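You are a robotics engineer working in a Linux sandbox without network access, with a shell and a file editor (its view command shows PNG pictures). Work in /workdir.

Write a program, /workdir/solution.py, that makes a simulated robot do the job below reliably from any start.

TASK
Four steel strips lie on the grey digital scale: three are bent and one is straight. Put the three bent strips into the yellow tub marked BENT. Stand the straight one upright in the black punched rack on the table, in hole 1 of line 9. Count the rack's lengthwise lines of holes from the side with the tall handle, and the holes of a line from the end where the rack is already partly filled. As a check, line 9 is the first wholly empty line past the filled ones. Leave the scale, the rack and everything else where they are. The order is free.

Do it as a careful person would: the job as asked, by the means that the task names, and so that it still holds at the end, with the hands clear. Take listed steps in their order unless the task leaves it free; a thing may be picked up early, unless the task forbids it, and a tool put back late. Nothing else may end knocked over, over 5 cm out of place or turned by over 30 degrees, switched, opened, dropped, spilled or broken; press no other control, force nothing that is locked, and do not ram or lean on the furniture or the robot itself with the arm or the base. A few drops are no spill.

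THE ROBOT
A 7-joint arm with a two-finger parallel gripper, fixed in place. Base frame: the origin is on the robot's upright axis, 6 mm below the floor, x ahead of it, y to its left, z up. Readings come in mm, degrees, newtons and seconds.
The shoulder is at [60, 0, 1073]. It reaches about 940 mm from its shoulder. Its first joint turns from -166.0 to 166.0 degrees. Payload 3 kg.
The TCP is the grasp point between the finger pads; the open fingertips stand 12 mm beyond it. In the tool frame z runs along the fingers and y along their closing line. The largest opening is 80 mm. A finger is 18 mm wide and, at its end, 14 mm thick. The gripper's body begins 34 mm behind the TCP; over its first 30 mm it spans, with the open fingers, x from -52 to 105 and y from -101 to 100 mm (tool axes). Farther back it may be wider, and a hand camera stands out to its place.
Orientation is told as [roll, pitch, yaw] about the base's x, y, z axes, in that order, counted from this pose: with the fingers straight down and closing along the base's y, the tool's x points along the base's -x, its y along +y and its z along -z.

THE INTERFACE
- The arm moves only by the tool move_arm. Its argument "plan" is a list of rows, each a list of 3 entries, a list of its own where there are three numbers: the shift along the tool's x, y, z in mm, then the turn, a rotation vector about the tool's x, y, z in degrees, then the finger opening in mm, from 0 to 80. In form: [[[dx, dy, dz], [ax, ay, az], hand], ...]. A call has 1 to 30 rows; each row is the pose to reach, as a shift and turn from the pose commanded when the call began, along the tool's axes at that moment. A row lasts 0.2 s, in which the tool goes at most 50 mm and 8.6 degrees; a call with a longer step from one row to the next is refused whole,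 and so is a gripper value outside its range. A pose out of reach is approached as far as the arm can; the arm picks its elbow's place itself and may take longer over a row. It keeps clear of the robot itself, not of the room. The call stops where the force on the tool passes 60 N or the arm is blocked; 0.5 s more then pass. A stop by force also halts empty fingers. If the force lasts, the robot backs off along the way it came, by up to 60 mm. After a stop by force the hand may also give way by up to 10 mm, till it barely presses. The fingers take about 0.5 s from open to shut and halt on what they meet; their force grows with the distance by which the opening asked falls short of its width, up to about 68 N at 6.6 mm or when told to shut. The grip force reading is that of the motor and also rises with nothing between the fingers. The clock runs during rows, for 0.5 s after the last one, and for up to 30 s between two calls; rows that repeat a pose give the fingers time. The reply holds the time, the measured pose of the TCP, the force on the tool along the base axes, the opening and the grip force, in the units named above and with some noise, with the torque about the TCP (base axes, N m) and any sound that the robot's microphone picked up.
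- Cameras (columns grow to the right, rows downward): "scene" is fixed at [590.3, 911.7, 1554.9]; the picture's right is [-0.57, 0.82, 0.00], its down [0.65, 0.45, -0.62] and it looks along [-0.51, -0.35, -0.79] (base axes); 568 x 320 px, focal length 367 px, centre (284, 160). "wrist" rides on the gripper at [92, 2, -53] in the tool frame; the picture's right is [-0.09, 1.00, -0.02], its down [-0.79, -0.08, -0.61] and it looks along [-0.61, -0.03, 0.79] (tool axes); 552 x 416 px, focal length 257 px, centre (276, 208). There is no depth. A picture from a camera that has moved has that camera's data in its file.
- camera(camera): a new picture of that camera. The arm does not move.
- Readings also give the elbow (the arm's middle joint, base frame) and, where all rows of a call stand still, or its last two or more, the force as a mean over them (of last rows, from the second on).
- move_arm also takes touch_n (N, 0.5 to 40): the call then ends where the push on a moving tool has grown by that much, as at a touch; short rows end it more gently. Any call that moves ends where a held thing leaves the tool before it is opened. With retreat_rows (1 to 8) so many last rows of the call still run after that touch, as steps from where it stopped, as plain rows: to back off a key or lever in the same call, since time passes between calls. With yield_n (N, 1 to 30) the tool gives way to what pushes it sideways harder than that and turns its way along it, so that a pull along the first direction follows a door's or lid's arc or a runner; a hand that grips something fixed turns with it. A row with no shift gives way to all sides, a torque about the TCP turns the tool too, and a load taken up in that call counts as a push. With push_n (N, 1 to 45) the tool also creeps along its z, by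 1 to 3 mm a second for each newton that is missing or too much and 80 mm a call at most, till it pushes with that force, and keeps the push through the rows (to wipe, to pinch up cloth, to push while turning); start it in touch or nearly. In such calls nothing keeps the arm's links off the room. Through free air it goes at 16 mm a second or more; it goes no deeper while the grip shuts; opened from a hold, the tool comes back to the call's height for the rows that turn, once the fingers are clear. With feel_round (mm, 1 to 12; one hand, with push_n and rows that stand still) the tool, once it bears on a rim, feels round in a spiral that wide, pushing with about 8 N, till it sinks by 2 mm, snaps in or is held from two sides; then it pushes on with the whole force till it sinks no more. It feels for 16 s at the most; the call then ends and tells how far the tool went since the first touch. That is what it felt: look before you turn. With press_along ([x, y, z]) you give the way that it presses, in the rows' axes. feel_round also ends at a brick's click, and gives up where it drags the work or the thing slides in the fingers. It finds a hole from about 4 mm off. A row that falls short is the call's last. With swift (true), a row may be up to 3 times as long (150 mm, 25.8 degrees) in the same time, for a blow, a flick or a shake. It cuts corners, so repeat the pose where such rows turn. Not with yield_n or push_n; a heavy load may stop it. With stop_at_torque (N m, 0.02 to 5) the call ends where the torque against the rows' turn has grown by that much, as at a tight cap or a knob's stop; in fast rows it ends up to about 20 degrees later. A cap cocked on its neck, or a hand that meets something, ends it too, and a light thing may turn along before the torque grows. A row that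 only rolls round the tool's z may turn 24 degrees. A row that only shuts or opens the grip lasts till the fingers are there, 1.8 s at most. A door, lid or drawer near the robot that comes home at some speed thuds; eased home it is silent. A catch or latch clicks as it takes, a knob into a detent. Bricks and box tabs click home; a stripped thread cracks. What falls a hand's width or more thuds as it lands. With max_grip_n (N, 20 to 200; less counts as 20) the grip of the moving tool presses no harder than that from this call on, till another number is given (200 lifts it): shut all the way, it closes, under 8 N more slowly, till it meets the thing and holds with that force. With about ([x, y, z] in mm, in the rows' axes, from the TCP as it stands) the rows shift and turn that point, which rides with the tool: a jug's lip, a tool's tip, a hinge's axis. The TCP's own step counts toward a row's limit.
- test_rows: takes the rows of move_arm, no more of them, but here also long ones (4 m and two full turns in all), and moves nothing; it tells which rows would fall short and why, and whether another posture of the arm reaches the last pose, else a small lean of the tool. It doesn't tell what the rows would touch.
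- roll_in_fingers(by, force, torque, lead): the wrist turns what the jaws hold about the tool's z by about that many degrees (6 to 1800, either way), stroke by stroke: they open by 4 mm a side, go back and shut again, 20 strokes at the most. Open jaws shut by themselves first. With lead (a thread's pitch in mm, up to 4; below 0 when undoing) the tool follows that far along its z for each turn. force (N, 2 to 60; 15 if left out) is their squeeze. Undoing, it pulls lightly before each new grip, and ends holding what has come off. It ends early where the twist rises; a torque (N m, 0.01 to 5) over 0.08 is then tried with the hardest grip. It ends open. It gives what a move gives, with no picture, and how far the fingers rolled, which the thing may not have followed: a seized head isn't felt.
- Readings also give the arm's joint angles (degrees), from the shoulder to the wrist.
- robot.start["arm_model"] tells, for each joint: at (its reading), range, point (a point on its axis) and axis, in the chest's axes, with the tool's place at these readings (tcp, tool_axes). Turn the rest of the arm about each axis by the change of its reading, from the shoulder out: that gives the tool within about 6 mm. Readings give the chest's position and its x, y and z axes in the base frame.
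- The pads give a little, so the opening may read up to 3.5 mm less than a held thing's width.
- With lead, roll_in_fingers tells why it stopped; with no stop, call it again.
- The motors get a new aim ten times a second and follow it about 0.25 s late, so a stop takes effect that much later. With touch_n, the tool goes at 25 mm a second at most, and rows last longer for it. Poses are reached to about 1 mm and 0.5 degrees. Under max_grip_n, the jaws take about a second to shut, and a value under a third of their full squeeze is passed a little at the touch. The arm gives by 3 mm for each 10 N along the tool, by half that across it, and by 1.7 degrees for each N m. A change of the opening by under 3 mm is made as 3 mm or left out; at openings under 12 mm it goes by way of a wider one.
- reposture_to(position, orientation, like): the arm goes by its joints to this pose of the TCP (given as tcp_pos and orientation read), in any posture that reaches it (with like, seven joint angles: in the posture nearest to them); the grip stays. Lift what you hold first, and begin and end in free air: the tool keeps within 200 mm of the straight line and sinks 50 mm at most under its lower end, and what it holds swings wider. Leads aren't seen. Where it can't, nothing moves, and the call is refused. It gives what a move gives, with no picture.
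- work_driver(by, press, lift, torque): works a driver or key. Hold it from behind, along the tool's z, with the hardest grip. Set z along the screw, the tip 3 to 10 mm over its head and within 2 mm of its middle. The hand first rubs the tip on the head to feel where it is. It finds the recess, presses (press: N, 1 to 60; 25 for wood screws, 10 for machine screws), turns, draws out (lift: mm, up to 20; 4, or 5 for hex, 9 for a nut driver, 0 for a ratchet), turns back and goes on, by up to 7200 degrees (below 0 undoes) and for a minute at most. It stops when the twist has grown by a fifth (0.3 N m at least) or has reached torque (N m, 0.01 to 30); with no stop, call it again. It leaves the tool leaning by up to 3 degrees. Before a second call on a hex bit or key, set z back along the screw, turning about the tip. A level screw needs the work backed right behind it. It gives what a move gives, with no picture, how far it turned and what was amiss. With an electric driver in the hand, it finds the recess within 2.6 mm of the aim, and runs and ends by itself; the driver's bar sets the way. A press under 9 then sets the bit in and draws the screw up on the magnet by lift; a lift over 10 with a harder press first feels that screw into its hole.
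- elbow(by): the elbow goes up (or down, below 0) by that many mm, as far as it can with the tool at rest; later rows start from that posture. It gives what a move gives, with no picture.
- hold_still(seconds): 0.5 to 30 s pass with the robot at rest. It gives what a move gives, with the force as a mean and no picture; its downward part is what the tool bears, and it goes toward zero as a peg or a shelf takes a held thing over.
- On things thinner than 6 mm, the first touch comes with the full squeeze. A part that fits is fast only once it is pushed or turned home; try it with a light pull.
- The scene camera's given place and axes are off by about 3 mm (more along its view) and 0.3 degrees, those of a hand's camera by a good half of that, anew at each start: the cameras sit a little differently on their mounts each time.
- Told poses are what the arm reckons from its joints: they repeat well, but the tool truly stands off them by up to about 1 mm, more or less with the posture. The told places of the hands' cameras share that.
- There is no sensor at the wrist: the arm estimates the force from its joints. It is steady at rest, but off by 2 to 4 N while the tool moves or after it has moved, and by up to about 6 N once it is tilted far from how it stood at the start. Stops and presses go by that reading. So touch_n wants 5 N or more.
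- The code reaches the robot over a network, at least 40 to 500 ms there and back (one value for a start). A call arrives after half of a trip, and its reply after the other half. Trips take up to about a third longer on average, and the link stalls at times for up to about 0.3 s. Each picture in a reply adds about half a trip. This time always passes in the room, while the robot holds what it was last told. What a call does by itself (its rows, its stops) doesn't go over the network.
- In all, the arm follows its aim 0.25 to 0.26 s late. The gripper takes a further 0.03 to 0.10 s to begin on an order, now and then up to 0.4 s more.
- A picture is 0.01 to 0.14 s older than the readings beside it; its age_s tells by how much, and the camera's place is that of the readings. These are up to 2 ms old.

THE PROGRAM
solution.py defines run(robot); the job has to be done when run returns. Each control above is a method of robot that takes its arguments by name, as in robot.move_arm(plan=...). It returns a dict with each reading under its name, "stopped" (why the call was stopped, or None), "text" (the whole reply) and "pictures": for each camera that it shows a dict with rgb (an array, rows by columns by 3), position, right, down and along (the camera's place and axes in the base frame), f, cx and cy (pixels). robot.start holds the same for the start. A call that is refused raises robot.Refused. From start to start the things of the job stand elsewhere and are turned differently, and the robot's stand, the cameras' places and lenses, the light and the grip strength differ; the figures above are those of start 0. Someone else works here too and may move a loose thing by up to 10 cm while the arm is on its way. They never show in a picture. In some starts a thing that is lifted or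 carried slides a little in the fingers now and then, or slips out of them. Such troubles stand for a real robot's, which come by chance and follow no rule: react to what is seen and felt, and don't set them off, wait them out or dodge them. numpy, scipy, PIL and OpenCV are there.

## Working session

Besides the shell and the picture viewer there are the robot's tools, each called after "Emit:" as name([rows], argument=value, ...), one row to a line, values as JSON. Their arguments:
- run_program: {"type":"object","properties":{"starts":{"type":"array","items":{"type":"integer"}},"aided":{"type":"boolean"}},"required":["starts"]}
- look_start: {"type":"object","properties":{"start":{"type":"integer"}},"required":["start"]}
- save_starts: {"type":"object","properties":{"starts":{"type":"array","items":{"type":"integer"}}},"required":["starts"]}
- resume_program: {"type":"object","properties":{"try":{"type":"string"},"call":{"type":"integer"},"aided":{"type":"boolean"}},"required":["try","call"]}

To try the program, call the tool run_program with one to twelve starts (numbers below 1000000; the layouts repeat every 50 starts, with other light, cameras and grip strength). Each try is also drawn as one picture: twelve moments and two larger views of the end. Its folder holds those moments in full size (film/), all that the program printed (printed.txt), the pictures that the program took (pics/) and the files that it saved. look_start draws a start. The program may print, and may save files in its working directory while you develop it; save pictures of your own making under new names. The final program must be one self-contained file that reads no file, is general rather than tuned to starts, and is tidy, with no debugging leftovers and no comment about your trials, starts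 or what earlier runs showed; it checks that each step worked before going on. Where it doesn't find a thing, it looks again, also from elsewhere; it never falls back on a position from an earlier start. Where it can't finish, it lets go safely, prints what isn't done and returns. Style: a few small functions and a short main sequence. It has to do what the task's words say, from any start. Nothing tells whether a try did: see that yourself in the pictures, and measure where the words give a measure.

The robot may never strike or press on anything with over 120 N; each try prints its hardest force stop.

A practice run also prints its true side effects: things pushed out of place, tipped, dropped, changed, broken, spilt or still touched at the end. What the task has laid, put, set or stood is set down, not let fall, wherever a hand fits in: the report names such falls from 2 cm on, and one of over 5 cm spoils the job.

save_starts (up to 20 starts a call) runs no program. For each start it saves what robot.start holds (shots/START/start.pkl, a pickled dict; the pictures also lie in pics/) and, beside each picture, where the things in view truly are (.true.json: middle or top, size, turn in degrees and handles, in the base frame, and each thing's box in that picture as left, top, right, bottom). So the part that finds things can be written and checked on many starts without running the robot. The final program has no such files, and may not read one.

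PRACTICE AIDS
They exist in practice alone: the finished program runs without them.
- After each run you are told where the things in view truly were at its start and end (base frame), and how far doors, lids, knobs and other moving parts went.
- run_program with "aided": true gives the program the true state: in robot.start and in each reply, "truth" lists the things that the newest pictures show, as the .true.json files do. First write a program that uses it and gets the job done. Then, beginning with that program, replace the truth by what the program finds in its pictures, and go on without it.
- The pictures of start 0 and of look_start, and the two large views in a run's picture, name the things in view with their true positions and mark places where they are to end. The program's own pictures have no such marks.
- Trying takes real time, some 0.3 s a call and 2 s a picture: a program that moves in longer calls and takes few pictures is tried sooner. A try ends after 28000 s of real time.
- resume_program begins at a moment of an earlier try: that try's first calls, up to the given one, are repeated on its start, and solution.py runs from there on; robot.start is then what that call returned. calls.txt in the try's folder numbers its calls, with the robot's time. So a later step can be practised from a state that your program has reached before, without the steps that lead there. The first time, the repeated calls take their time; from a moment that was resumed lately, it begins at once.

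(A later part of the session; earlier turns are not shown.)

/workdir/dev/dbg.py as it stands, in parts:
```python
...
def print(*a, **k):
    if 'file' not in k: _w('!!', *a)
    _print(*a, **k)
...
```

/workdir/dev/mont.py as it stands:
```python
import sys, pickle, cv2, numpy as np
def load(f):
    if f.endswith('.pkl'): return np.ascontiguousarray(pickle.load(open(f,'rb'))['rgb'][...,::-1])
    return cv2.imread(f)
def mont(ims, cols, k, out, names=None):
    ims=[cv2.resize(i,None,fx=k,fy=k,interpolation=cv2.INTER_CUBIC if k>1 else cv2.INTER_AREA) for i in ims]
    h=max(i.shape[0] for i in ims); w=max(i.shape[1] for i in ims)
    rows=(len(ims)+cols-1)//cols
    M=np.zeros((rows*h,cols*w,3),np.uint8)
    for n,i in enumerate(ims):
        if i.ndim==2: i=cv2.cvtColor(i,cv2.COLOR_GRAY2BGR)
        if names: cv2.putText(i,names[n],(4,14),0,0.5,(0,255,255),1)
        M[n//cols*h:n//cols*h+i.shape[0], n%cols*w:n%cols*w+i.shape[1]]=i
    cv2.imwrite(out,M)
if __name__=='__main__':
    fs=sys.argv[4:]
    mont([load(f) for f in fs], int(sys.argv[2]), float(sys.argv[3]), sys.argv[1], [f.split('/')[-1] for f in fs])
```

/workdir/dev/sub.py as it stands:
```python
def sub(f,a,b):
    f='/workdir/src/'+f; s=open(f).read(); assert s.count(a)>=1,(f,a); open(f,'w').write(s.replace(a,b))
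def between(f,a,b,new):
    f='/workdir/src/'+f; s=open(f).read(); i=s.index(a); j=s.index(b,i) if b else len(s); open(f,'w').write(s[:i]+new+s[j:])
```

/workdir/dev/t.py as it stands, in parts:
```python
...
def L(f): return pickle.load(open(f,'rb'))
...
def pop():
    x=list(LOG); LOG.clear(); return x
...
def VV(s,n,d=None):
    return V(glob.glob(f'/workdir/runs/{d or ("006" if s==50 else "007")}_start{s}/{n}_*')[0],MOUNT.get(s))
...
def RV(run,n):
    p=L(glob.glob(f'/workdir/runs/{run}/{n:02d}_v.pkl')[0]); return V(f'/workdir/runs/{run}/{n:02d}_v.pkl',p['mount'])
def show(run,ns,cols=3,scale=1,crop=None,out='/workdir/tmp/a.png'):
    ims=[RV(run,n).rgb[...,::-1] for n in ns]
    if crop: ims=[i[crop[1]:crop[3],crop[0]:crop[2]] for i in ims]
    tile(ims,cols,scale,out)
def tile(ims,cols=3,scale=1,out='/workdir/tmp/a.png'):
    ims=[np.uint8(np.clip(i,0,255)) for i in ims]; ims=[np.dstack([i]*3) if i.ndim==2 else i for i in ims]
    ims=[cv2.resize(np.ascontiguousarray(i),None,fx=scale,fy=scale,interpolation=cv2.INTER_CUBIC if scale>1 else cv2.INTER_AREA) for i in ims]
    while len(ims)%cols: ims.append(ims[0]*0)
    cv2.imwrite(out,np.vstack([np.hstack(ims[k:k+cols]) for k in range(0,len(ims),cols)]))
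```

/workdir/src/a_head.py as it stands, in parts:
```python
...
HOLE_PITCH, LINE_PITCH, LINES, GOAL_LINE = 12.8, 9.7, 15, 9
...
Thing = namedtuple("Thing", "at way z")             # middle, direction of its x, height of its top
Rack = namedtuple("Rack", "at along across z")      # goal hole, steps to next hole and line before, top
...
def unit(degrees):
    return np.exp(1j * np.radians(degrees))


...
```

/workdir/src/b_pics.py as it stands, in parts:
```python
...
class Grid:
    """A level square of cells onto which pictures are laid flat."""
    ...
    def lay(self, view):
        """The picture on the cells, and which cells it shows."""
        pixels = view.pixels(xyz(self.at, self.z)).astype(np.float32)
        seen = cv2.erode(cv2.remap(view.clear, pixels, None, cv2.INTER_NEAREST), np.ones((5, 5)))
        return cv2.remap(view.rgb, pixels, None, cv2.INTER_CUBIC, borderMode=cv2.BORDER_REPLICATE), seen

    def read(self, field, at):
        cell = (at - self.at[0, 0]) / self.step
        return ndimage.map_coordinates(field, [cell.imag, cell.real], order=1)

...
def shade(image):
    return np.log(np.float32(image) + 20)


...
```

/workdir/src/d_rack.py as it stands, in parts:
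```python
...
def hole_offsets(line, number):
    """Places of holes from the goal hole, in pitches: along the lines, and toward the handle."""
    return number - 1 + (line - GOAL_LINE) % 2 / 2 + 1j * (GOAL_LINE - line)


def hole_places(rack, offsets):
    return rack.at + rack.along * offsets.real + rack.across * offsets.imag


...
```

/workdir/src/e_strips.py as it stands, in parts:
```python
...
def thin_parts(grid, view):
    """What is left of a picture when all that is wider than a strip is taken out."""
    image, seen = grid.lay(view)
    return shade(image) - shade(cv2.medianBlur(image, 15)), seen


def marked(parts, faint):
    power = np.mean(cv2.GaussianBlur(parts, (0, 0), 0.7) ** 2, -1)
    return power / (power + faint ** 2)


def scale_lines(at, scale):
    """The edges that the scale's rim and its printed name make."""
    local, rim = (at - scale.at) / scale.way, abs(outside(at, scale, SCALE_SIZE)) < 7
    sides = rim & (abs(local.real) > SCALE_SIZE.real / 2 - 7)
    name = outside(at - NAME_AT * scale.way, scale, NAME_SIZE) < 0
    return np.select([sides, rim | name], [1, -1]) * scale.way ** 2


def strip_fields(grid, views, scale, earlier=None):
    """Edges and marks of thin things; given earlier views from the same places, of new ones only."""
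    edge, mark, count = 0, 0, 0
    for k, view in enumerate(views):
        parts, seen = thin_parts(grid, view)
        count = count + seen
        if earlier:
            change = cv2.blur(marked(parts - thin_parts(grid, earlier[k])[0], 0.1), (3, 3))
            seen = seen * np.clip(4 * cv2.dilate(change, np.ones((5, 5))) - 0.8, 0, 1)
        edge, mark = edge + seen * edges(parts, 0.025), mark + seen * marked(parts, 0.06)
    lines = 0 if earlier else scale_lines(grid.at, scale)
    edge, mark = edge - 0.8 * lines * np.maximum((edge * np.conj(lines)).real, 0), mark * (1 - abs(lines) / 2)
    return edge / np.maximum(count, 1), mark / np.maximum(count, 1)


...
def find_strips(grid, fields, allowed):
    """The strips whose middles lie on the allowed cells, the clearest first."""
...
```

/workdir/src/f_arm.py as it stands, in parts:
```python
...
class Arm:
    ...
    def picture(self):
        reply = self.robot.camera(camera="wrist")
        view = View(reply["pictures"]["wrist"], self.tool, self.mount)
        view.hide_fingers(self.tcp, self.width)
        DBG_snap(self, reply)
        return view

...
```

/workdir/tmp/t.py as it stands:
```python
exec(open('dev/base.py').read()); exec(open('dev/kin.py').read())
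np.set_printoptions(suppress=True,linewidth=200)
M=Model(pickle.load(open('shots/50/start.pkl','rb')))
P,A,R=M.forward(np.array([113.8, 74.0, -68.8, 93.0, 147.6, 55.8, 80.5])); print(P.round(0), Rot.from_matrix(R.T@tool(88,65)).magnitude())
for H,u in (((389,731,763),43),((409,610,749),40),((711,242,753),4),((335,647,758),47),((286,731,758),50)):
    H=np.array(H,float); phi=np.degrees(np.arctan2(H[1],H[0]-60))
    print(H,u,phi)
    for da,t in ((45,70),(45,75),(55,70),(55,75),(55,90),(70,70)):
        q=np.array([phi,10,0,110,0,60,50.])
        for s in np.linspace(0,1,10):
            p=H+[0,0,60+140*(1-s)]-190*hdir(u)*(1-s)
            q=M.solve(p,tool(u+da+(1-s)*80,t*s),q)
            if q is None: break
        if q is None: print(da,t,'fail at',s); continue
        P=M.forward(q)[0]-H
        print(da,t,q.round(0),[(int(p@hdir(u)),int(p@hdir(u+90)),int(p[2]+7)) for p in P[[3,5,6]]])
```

View /workdir/tmp/a.png

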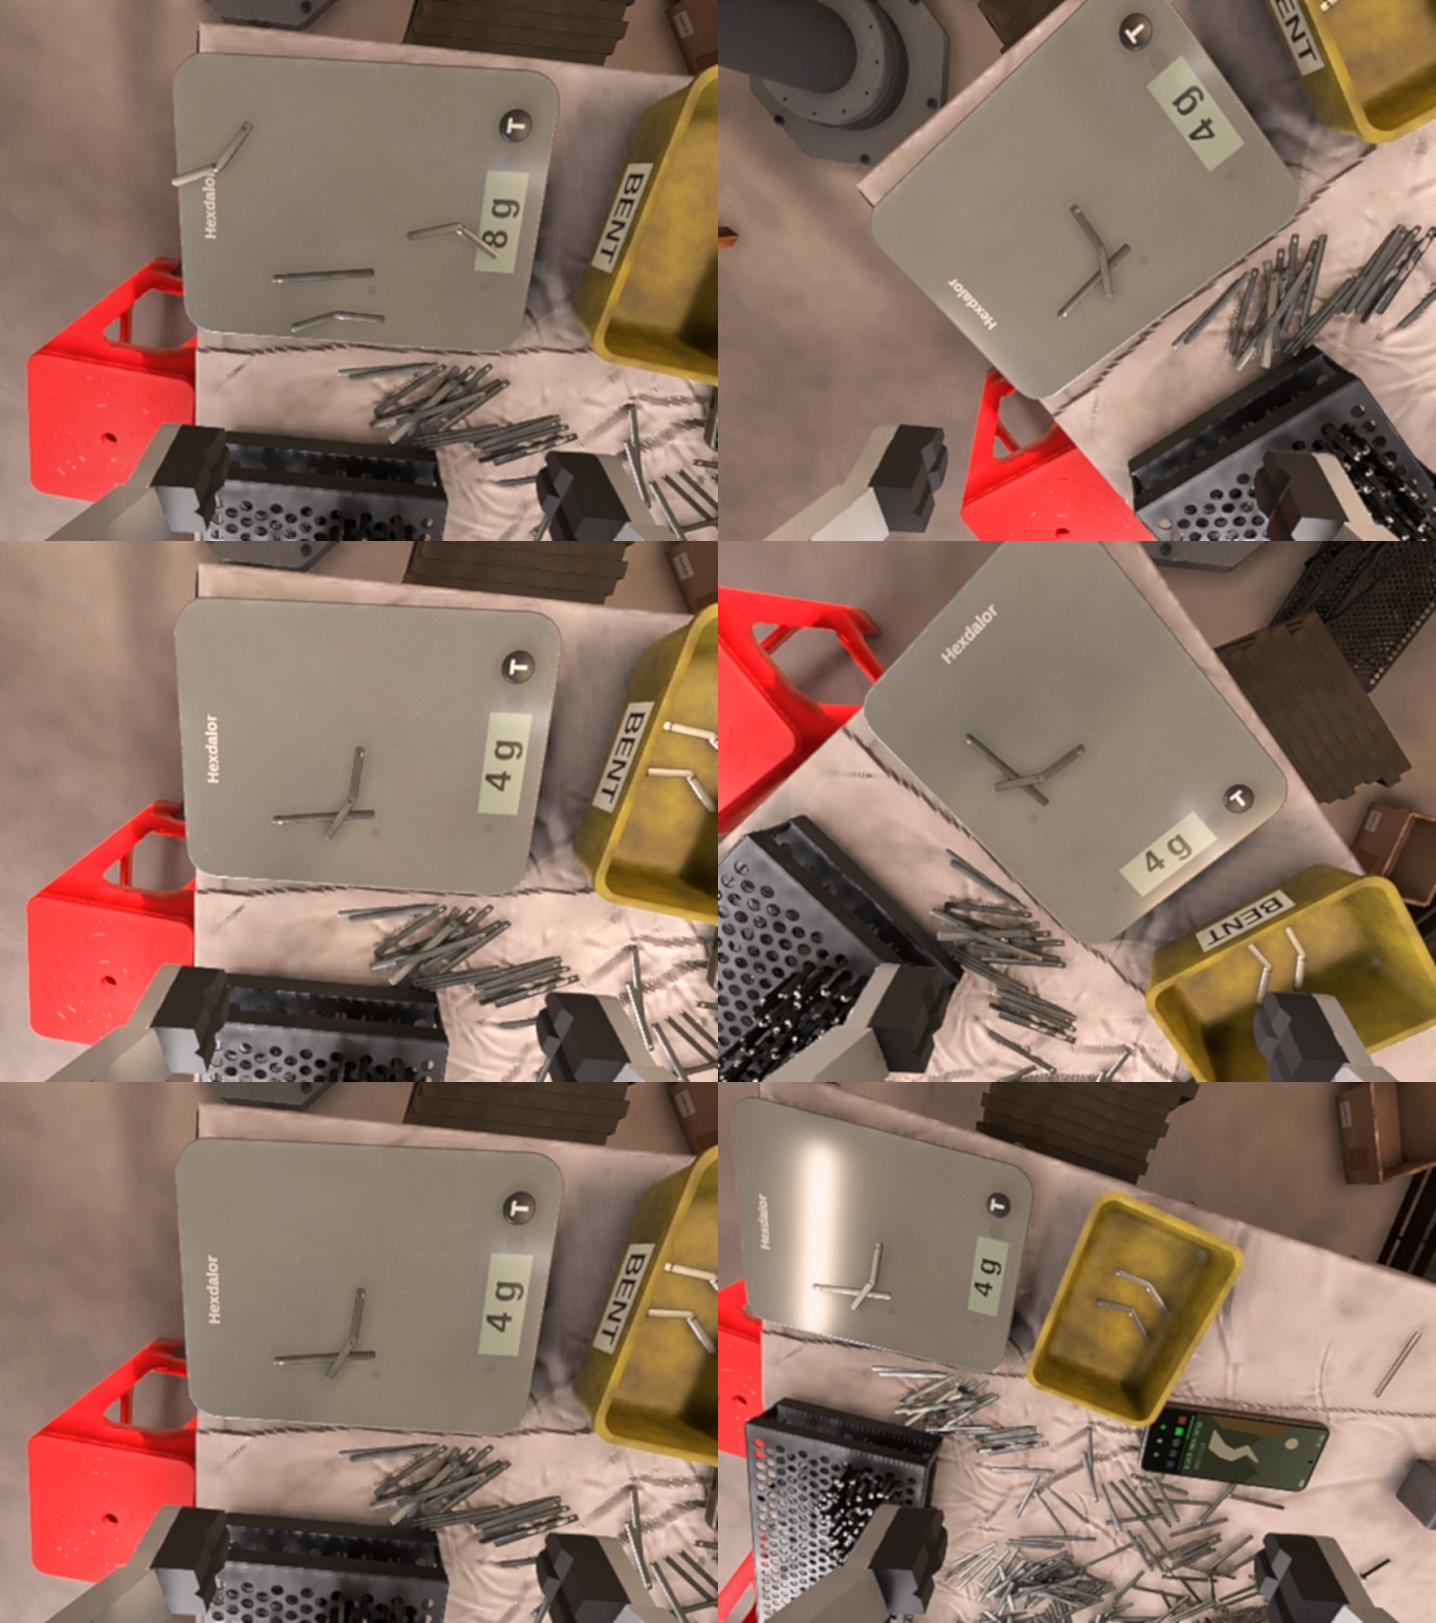

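```bash
cd /workdir && python3 - <<'E'
exec(open('/workdir/dev/t.py').read())
run='009_start59'; m=L(f'/workdir/runs/{run}/26_v.pkl')['mount']
g=Grid(60+680j,751+1.5,180,1)
ims=[]
for a,b in ((26,7),(27,8),(28,5)):
    va,vb=RV(run,a),RV(run,b); vb.mount=m
    pa,_=thin_parts(g,va); pb,_=thin_parts(g,vb)
    change = cv2.blur(marked(pa-pb, 0.1), (3, 3)); w=np.clip(4 * cv2.dilate(change, np.ones((5, 5))) - 0.8, 0, 1)
    print(cv2.phaseCorrelate(pa.mean(-1),pb.mean(-1)), va.eye-vb.eye, va.picture.get('age_s'), vb.picture.get('age_s'))
    ims+=[g.lay(va)[0][::-1,:,::-1],(128+200*(pa-pb))[::-1],w[::-1]*255]
tile(ims,3,1.2)
E
```

```text
((0.154165642338711, -0.4794496678079838), 0.7285488628458093) [-0.30210574 -0.00027183 -0.60172231] 0.09 0.087
((-0.029364757514713347, -0.20441297936719138), 0.8178958965819559) [0.80062807 0.20243089 0.29627836] 0.114 0.094
((0.03766712550091711, -0.36250973056067437), 0.7278327715838397) [-0.50294819  0.99694877 -0.29485789] 0.095 0.09
```

View /workdir/tmp/a.png

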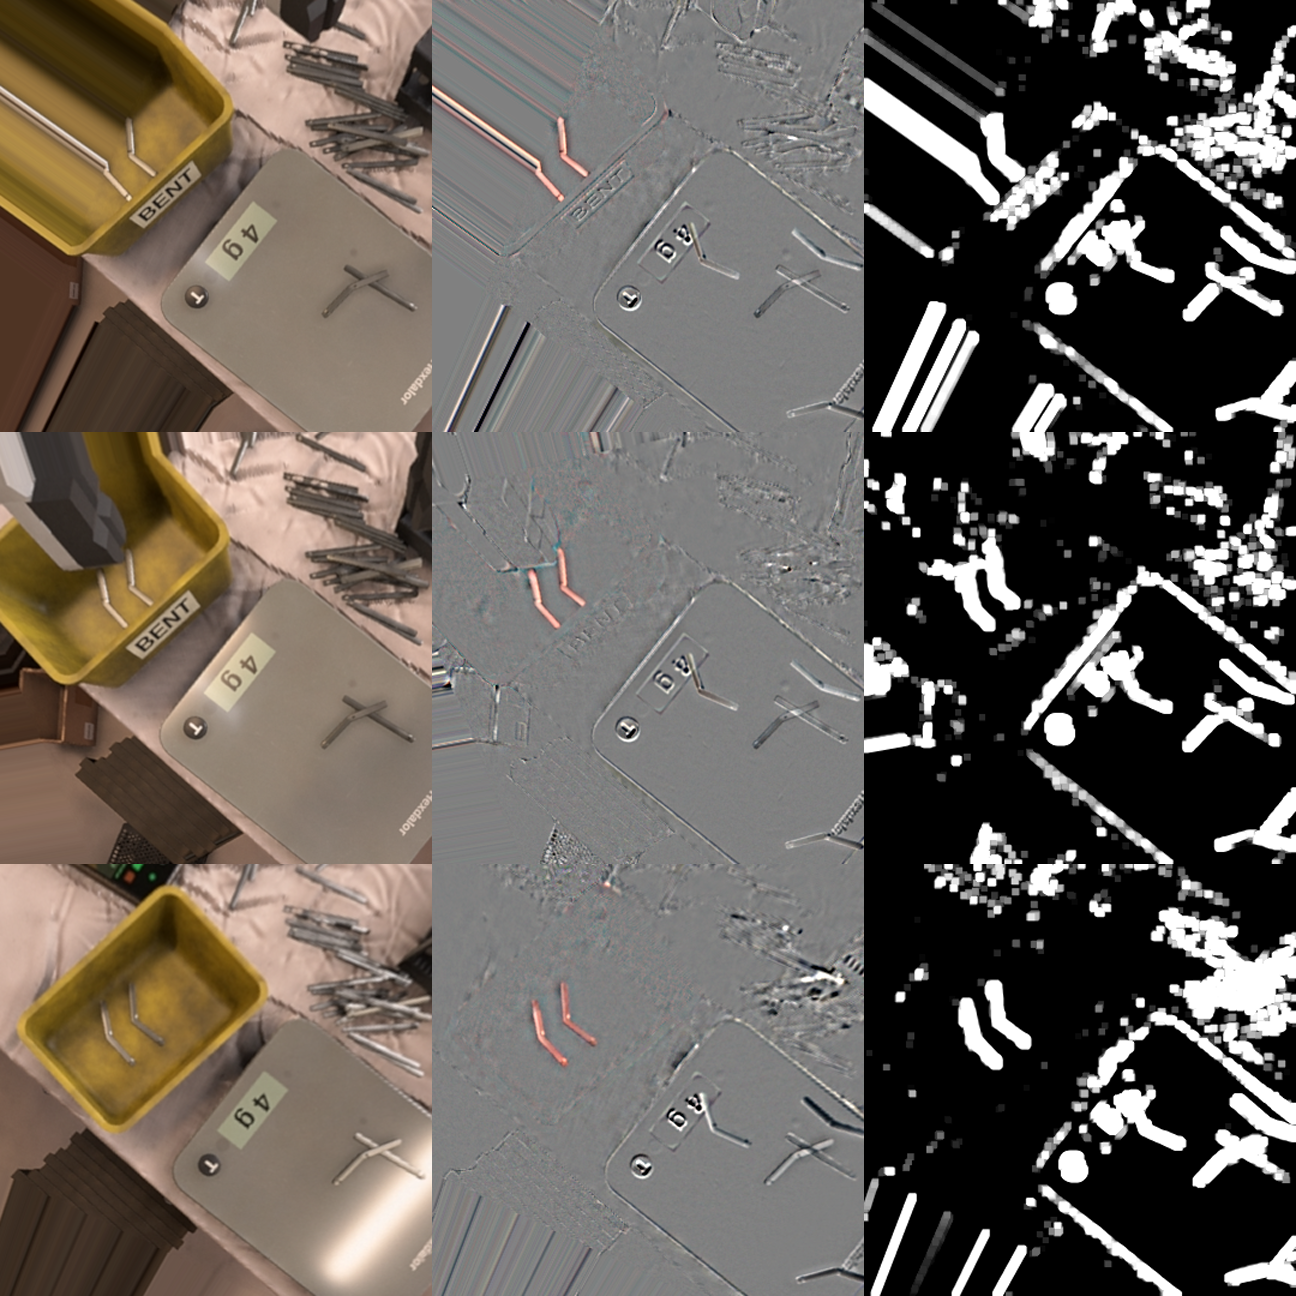

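```bash
cd /workdir && ls runs/007_start59 | tr '\n' ' '; python3 - <<'E'
exec(open('/workdir/dev/t.py').read())
run='009_start59'; m=L(f'/workdir/runs/{run}/26_v.pkl')['mount']
g=Grid(60+680j,751+1.5,180,1)
def nov(g,va,vb,k):
    a,b=(cv2.GaussianBlur(shade(g.lay(v)[0]),(0,0),0.6) for v in (va,vb))
    d=np.uint8(np.clip(128+150*(a-b),0,255)); b=b+(np.float32(cv2.medianBlur(d,31))-128)/150
    K=np.ones((k,k)); return a-np.clip(a,cv2.erode(b,K),cv2.dilate(b,K))
ims=[]
prs=[(RV(run,a),RV(run,b)) for a,b in ((26,7),(28,5))]
for a,b in prs: b.mount=m
prs.append((VV(59,'26'),VV(59,'06')))
for va,vb in prs:
    ims+=[g.lay(va)[0][::-1,:,::-1]]+[marked(nov(g,va,vb,k),0.06)[::-1]*255 for k in (3,5)]
tile(ims,3,1.1)
E
```

```text
00_over.pkl 01_rack1.pkl 02_rack2.pkl 03_rack3.pkl 04_rack4.pkl 05_scale1.pkl 06_scale2.pkl 07_scale3.pkl 08_hover.pkl 09_low.pkl 10_shut.pkl 11_lift.pkl 12_tub.pkl 13_tub2.pkl 14_hover.pkl 15_low.pkl 16_shut.pkl 17_lift.pkl 18_tub.pkl 19_tub2.pkl 20_hover.pkl 21_low.pkl 22_shut.pkl 23_lift.pkl 24_tub.pkl 25_tub2.pkl 26_scale4.pkl 27_hover.pkl 28_low.pkl 29_shut.pkl 30_lift0.pkl 31_lift.pkl 32_turn.pkl 33_upright.pkl 34_above.pkl 35_above2.pkl 36_sc.pkl 37_in.pkl 38_sc.pkl 39_open.pkl 40_done.pkl 41_done2.pkl 42_done3.pkl calls.txt film film.png pics printed.txt solution.py 
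```

View /workdir/tmp/a.png

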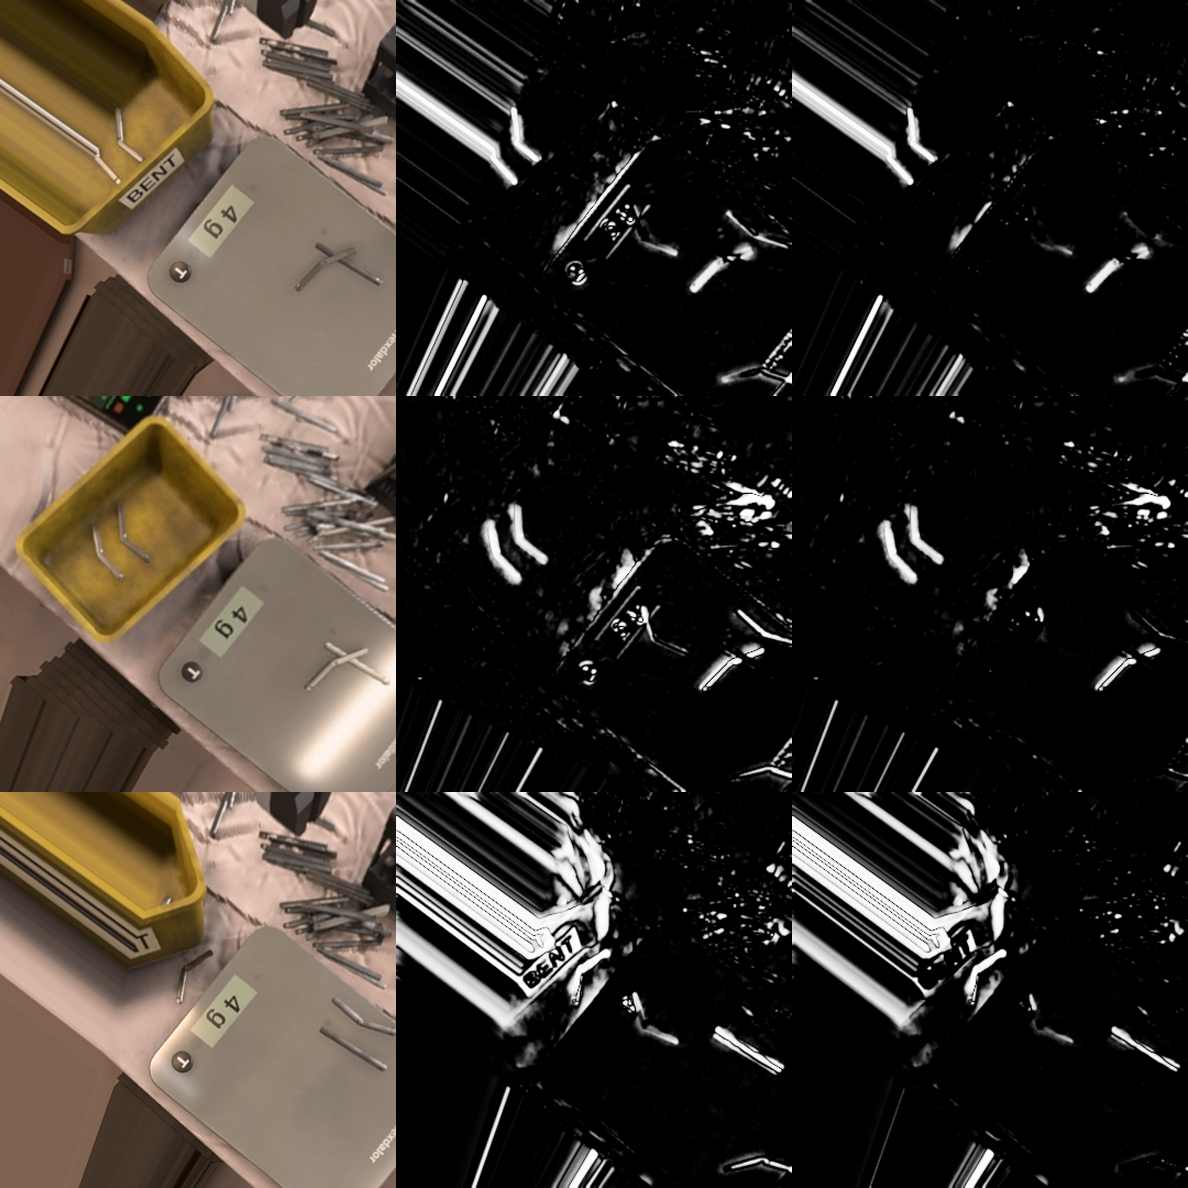

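```bash
cd /workdir && sed -n '194,202p;250,258p' runs/009_start59/log.txt | cut -c1-170; for s in 0 27; do grep -E 'strips|hover|grip 0|hole change|truth fallen|rack [0-9]' runs/009_start$s/log.txt | cut -c1-150; done
```

```text
   strips B0.33@204+668j S0.37@67+676j B0.27@194+696j B0.24@115+516j S0.25@131+725j B0.23@71+550j
   grasp -99.0 0.0 152.22 807.12 -10.21 0.0 20.0
go [152.2, 807.1, 848.3, 349.8, 0.0] 15  err [-4.9, -4.2, 5.7] F [-0.7, 0.8, -0.6] w 19.9 q [78, 77, 22, 28, -23, 77, -78] t 251.9 
go [152.2, 807.1, 848.3, 349.8, 0.0] 1  err [-3.4, -4.7, 4.2] F [-1.6, 1.6, -0.1] w 19.9 q [78, 78, 22, 26, -22, 78, -80] t 252.7 
go [152.2, 807.1, 848.3, 349.8, 0.0] 1  err [-3.8, -4.6, 3.1] F [-1.0, 0.9, 0.5] w 19.9 q [78, 78, 22, 26, -22, 78, -80] t 253.7 
go [152.2, 807.1, 848.3, 349.8, 0.0] 1  err [-1.7, -4.8, 3.1] F [-1.0, 1.4, -0.4] w 19.9 q [80, 75, 11, 31, -11, 75, -82] t 254.6 
go [152.2, 807.1, 848.3, 349.8, 0.0] 1  err [-1.5, -4.9, 2.2] F [-1.0, 1.9, 0.0] w 19.9 q [80, 75, 11, 30, -12, 75, -83] t 255.5 
go [152.2, 807.1, 848.3, 349.8, 0.0] 1  err [-0.9, -5.1, 0.9] F [-0.9, 1.1, 0.0] w 19.9 q [80, 76, 11, 29, -11, 76, -83] t 256.3 
!! Starting a step afresh: the arm falls short of a pose.
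   strips S0.41@202+672j S0.35@66+674j B0.28@110+519j B0.29@192+698j B0.24@157+742j B0.22@140+725j B0.22@67+553j
   grasp -99.0 0.0 152.23 812.58 163.63 0.0 20.0
go [152.2, 812.6, 848.3, 163.6, 0.0] 11  err [-10.7, -8.5, 12.8] F [-0.4, 2.2, -0.3] w 19.6 q [88, 76, -15, 27, 16, 77, 91] t 334.6 
go [152.2, 812.6, 848.3, 163.6, 0.0] 1  err [-10.6, -8.4, 12.8] F [-0.4, 1.6, 0.1] w 19.6 q [88, 76, -15, 28, 16, 77, 92] t 335.4 
go [152.2, 812.6, 848.3, 163.6, 0.0] 1  err [-9.5, -8.9, 10.9] F [-0.7, 2.9, 0.6] w 19.6 q [88, 76, -15, 28, 16, 77, 92] t 336.3 
go [152.2, 812.6, 848.3, 163.6, 0.0] 1  err [-8.2, -8.8, 11.0] F [-0.1, 1.5, -0.6] w 19.6 q [88, 77, -15, 26, 16, 78, 93] t 337.2 
go [152.2, 812.6, 848.3, 163.6, 0.0] 1  err [-7.5, -8.7, 8.9] F [-0.1, 1.0, 0.2] w 19.6 q [88, 75, -14, 29, 15, 76, 93] t 338.0 
go [152.2, 812.6, 848.3, 163.6, 0.0] 1  err [-7.5, -8.7, 8.9] F [-0.1, 0.9, 0.2] w 19.6 q [88, 75, -14, 29, 15, 76, 93] t 338.9 
!! Starting a step afresh: the arm falls short of a pose.
   rack 334.0 64.0 26.36 22.54 0.17 0.29 0.23 0.2
   rack 229.0 44.0 24.93 20.95 0.15 0.25 0.11 0.2
   rack 290.0 70.0 25.75 22.35 0.16 0.3 0.3 0.2
   rack 228.0 70.0 24.78 22.37 0.14 0.3 0.3 0.2
   strips S0.78@228+666j B0.69@172+599j B0.67@324+613j B0.63@284+554j
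   hover 0.6 1.8
   grip 0.0 8.1 172.2 600.6 786.4
   strips S0.77@228+667j B0.69@326+613j B0.64@284+554j
   hover 0.62 0.64
   grip 0.0 5.8 326.4 613.6 786.6
   strips S0.71@228+667j B0.58@284+553j
   hover 0.71 0.11
   grip 0.0 6.5 283.8 554.4 786.8
   strips S0.81@228+667j
   hover 0.73 1.15
   grip 0.0 3.5 248.7 651.8 788.9
   truth fallen strip [369.0, 671.0, 860.0] tool [-19.4   0.2  21.3] -43.0 90
   rack 366.0 70.0 23.24 20.01 0.04 0.3 0.3 0.2
   truth fallen strip [388.0, 732.0, 853.0] tool [-19.3   0.1  21.1] -176.0 90
   hole change 0.3 0.24 0.4 0.59 0.27 0.26 0.2 0.25 0.29 0.24 0.19 0.25
   rack 262.0 66.0 28.01 24.44 0.16 0.3 0.28 0.19
   rack 190.0 67.0 24.61 20.66 0.14 0.3 0.3 0.2
   rack 231.0 67.0 25.88 22.84 0.16 0.3 0.3 0.2
   rack 223.0 69.0 25.43 23.02 0.14 0.3 0.3 0.2
   strips S0.72@513+253j B0.73@519+188j B0.62@471+247j B0.34@586+269j
   hover 0.35 0.54
   grip 0.0 5.8 518.3 188.5 775.9
   strips S0.73@513+253j B0.66@470+246j B0.42@586+270j
   hover 0.58 1.34
   grip 0.0 8.2 468.9 248.1 775.9
   strips S0.72@513+253j B0.35@586+269j
   hover 0.48 1.12
   grip 0.0 6.5 585.6 270.0 775.8
   strips S0.71@513+253j B0.22@523+372j
   hover 0.5 0.52
   grip 0.0 3.6 516.1 227.5 778.3
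   truth fallen strip [659.0, 209.0, 849.0] tool [-20.4   0.8  21.8] 91.0 90
   rack 316.0 68.0 22.26 19.45 0.02 0.26 0.3 0.2
   truth fallen strip [711.0, 242.0, 842.0] tool [-19.9  -0.5  21.6] 73.0 90
   hole change 0.26 0.22 0.29 0.45 0.15 0.12 0.19 0.12 0.18 0.12 0.14 0.08
```

```bash
cd /workdir && python3 - <<'E'
exec(open('/workdir/dev/t.py').read())
show('009_start27',[7,28,29,30],cols=2,scale=1.25)
E
```

```text
(no output)
```

View /workdir/tmp/a.png

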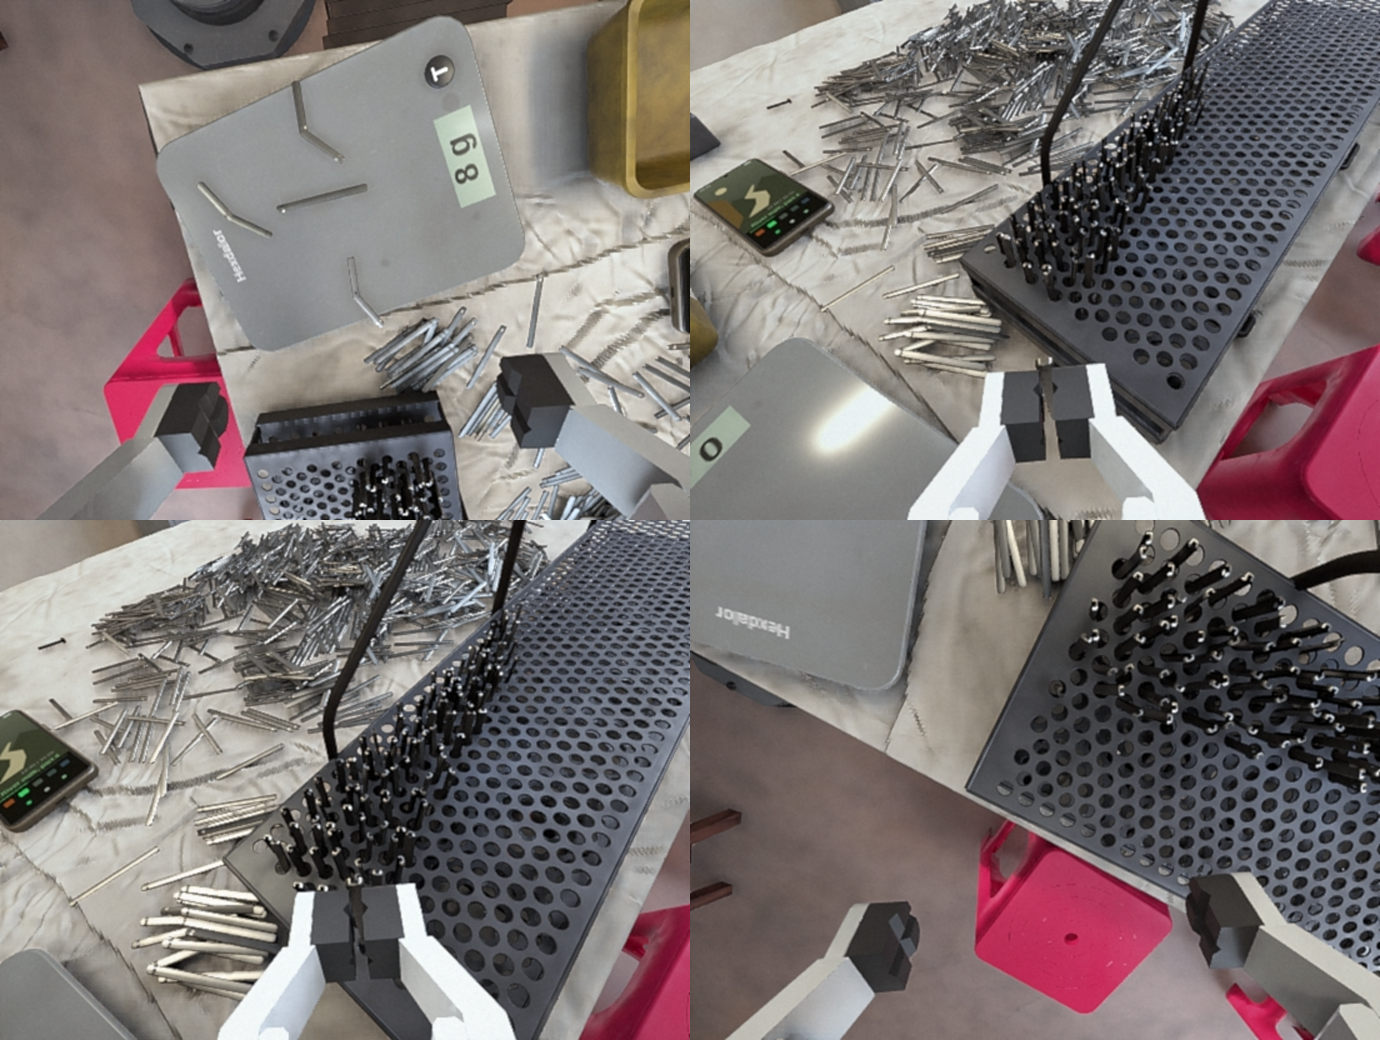

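```bash
cd /workdir && python3 - <<'E'
exec(open('dev/sub.py').read())
sub('e_strips.py','''def scale_lines(''','''def newly_marked(grid, view, earlier, slack):
    """How plainly each cell shows something that an earlier view didn't show within slack cells."""
    now, before = (cv2.GaussianBlur(thin_parts(grid, v)[0], (0, 0), 0.6) for v in (view, earlier))
    around = np.ones((2 * slack + 1, 2 * slack + 1))
    return marked(now - np.clip(now, cv2.erode(before, around), cv2.dilate(before, around)), 0.06)


def scale_lines(''')
sub('e_strips.py','''            change = cv2.blur(marked(parts - thin_parts(grid, earlier[k])[0], 0.1), (3, 3))
            seen = seen * np.clip(4 * cv2.dilate(change, np.ones((5, 5))) - 0.8, 0, 1)
''','''            new = cv2.blur(newly_marked(grid, view, earlier[k], 2), (3, 3))
            seen = seen * np.clip(3 * cv2.dilate(new, np.ones((5, 5))) - 0.3, 0, 1)
''')
E
python3 - <<'E'
exec(open('/workdir/dev/t.py').read())
run='009_start59'; m=L(f'/workdir/runs/{run}/26_v.pkl')['mount']
def W(run,ns,m):
    vs=[RV(run,n) for n in ns]
    for v in vs: v.mount=m
    return vs
sc=Thing(151+597j,unit(51),769.5)
for ns in ((26,27,28),(33,34,35)):
  for z in (751.5,755.5,761.5,769.5):
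    g=Grid(60+680j,z+1.5,180,1)
    find_strips(g,strip_fields(g,W(run,ns,m),sc,W(run,(7,8,5),m)),1); print(z,pop())
g=Grid(60+680j,753,180,1); find_strips(g,strip_fields(g,[VV(59,'26')],sc,[VV(59,'06')]),1); print(pop())
import re
for run,H in (('009_start0',Thing(388.6+731j,unit(43),806)),('009_start27',Thing(711.2+241.8j,unit(4),795.7)),('009_start59',Thing(286.4+731.3j,unit(50.2),800.8))):
    N=len(glob.glob(f'/workdir/runs/{run}/*_v.pkl')); m=L(f'/workdir/runs/{run}/{N-1}_v.pkl')['mount']
    vs=W(run,range(N-3,N),m); old=W(run,range(9),m); es=[min(old,key=lambda o:np.linalg.norm(o.eye-v.eye)) for v in vs]
    rack=Rack(H.at,12.8*H.way,9.7j*H.way,H.z)
    holes = hole_places(rack, hole_offsets(*np.mgrid[GOAL_LINE - 1:GOAL_LINE + 3, 1:4].reshape(2, -1)))
    for slack in (1,2):
      for hs in ((6,12,18),(4,8,12,16,20)):
        ch=np.zeros((3,len(holes)))
        for h,k in product(hs,range(3)):
            g=Grid(rack.at,rack.z+h,60,1); ch[k]+=g.read(cv2.blur(newly_marked(g,vs[k],es[k],slack),(5,5)),holes)/len(hs)
        print(run,slack,(np.sqrt(ch).mean(0)**2).round(2),ch[:,3].round(2))
E
```

```text
751.5 [['strips', 'B0.61@-32+715j', 'B0.57@-11+728j', 'B0.24@172+620j']]
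755.5 [['strips', 'B0.65@-29+713j', 'B0.57@-8+726j', 'B0.28@171+619j']]
761.5 [['strips', 'B0.66@-28+713j', 'B0.58@-8+724j', 'B0.31@170+618j']]
769.5 [['strips', 'B0.50@-7+722j', 'B0.44@-25+709j', 'S0.37@155+603j']]
751.5 [['strips', 'B0.60@-31+715j', 'B0.57@-11+729j', 'B0.24@171+620j']]
755.5 [['strips', 'B0.65@-29+713j', 'B0.58@-8+727j', 'B0.26@171+619j']]
761.5 [['strips', 'B0.65@-28+712j', 'B0.56@-8+726j', 'B0.31@170+618j']]
769.5 [['strips', 'B0.51@-8+721j', 'B0.48@-25+710j', 'S0.38@155+603j']]
[['strips', 'S0.66@200+625j', 'B0.63@48+698j', 'B0.26@48+832j', 'B0.25@52+769j', 'B0.28@66+770j', 'B0.23@30+753j']]
009_start0 1 [0.06 0.03 0.1  0.36 0.04 0.05 0.04 0.01 0.08 0.11 0.07 0.06] [0.48 0.22 0.4 ]
009_start0 1 [0.07 0.04 0.09 0.36 0.04 0.08 0.05 0.02 0.08 0.11 0.08 0.06] [0.48 0.21 0.41]
009_start0 2 [0.02 0.01 0.03 0.07 0.02 0.03 0.01 0.01 0.03 0.07 0.05 0.  ] [0.16 0.05 0.04]
009_start0 2 [0.02 0.02 0.02 0.08 0.02 0.03 0.01 0.01 0.03 0.06 0.05 0.  ] [0.15 0.04 0.07]
009_start27 1 [0.02 0.07 0.03 0.25 0.02 0.03 0.04 0.04 0.02 0.03 0.05 0.02] [0.2  0.18 0.38]
009_start27 1 [0.02 0.08 0.04 0.25 0.02 0.03 0.06 0.04 0.03 0.04 0.05 0.02] [0.2  0.18 0.38]
009_start27 2 [0.01 0.03 0.01 0.17 0.   0.01 0.02 0.01 0.   0.02 0.   0.01] [0.15 0.09 0.29]
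009_start27 2 [0.01 0.03 0.01 0.16 0.   0.02 0.03 0.02 0.01 0.02 0.   0.01] [0.15 0.09 0.28]
009_start59 1 [0.01 0.01 0.03 0.26 0.02 0.02 0.05 0.02 0.01 0.06 0.01 0.01] [0.3  0.2  0.28]
009_start59 1 [0.01 0.01 0.04 0.25 0.02 0.03 0.05 0.03 0.01 0.07 0.01 0.01] [0.27 0.19 0.31]
009_start59 2 [0.   0.   0.01 0.03 0.01 0.01 0.01 0.   0.   0.03 0.   0.  ] [0.01 0.03 0.05]
009_start59 2 [0.   0.   0.01 0.03 0.01 0.02 0.01 0.   0.   0.04 0.   0.  ] [0.01 0.03 0.07]
```

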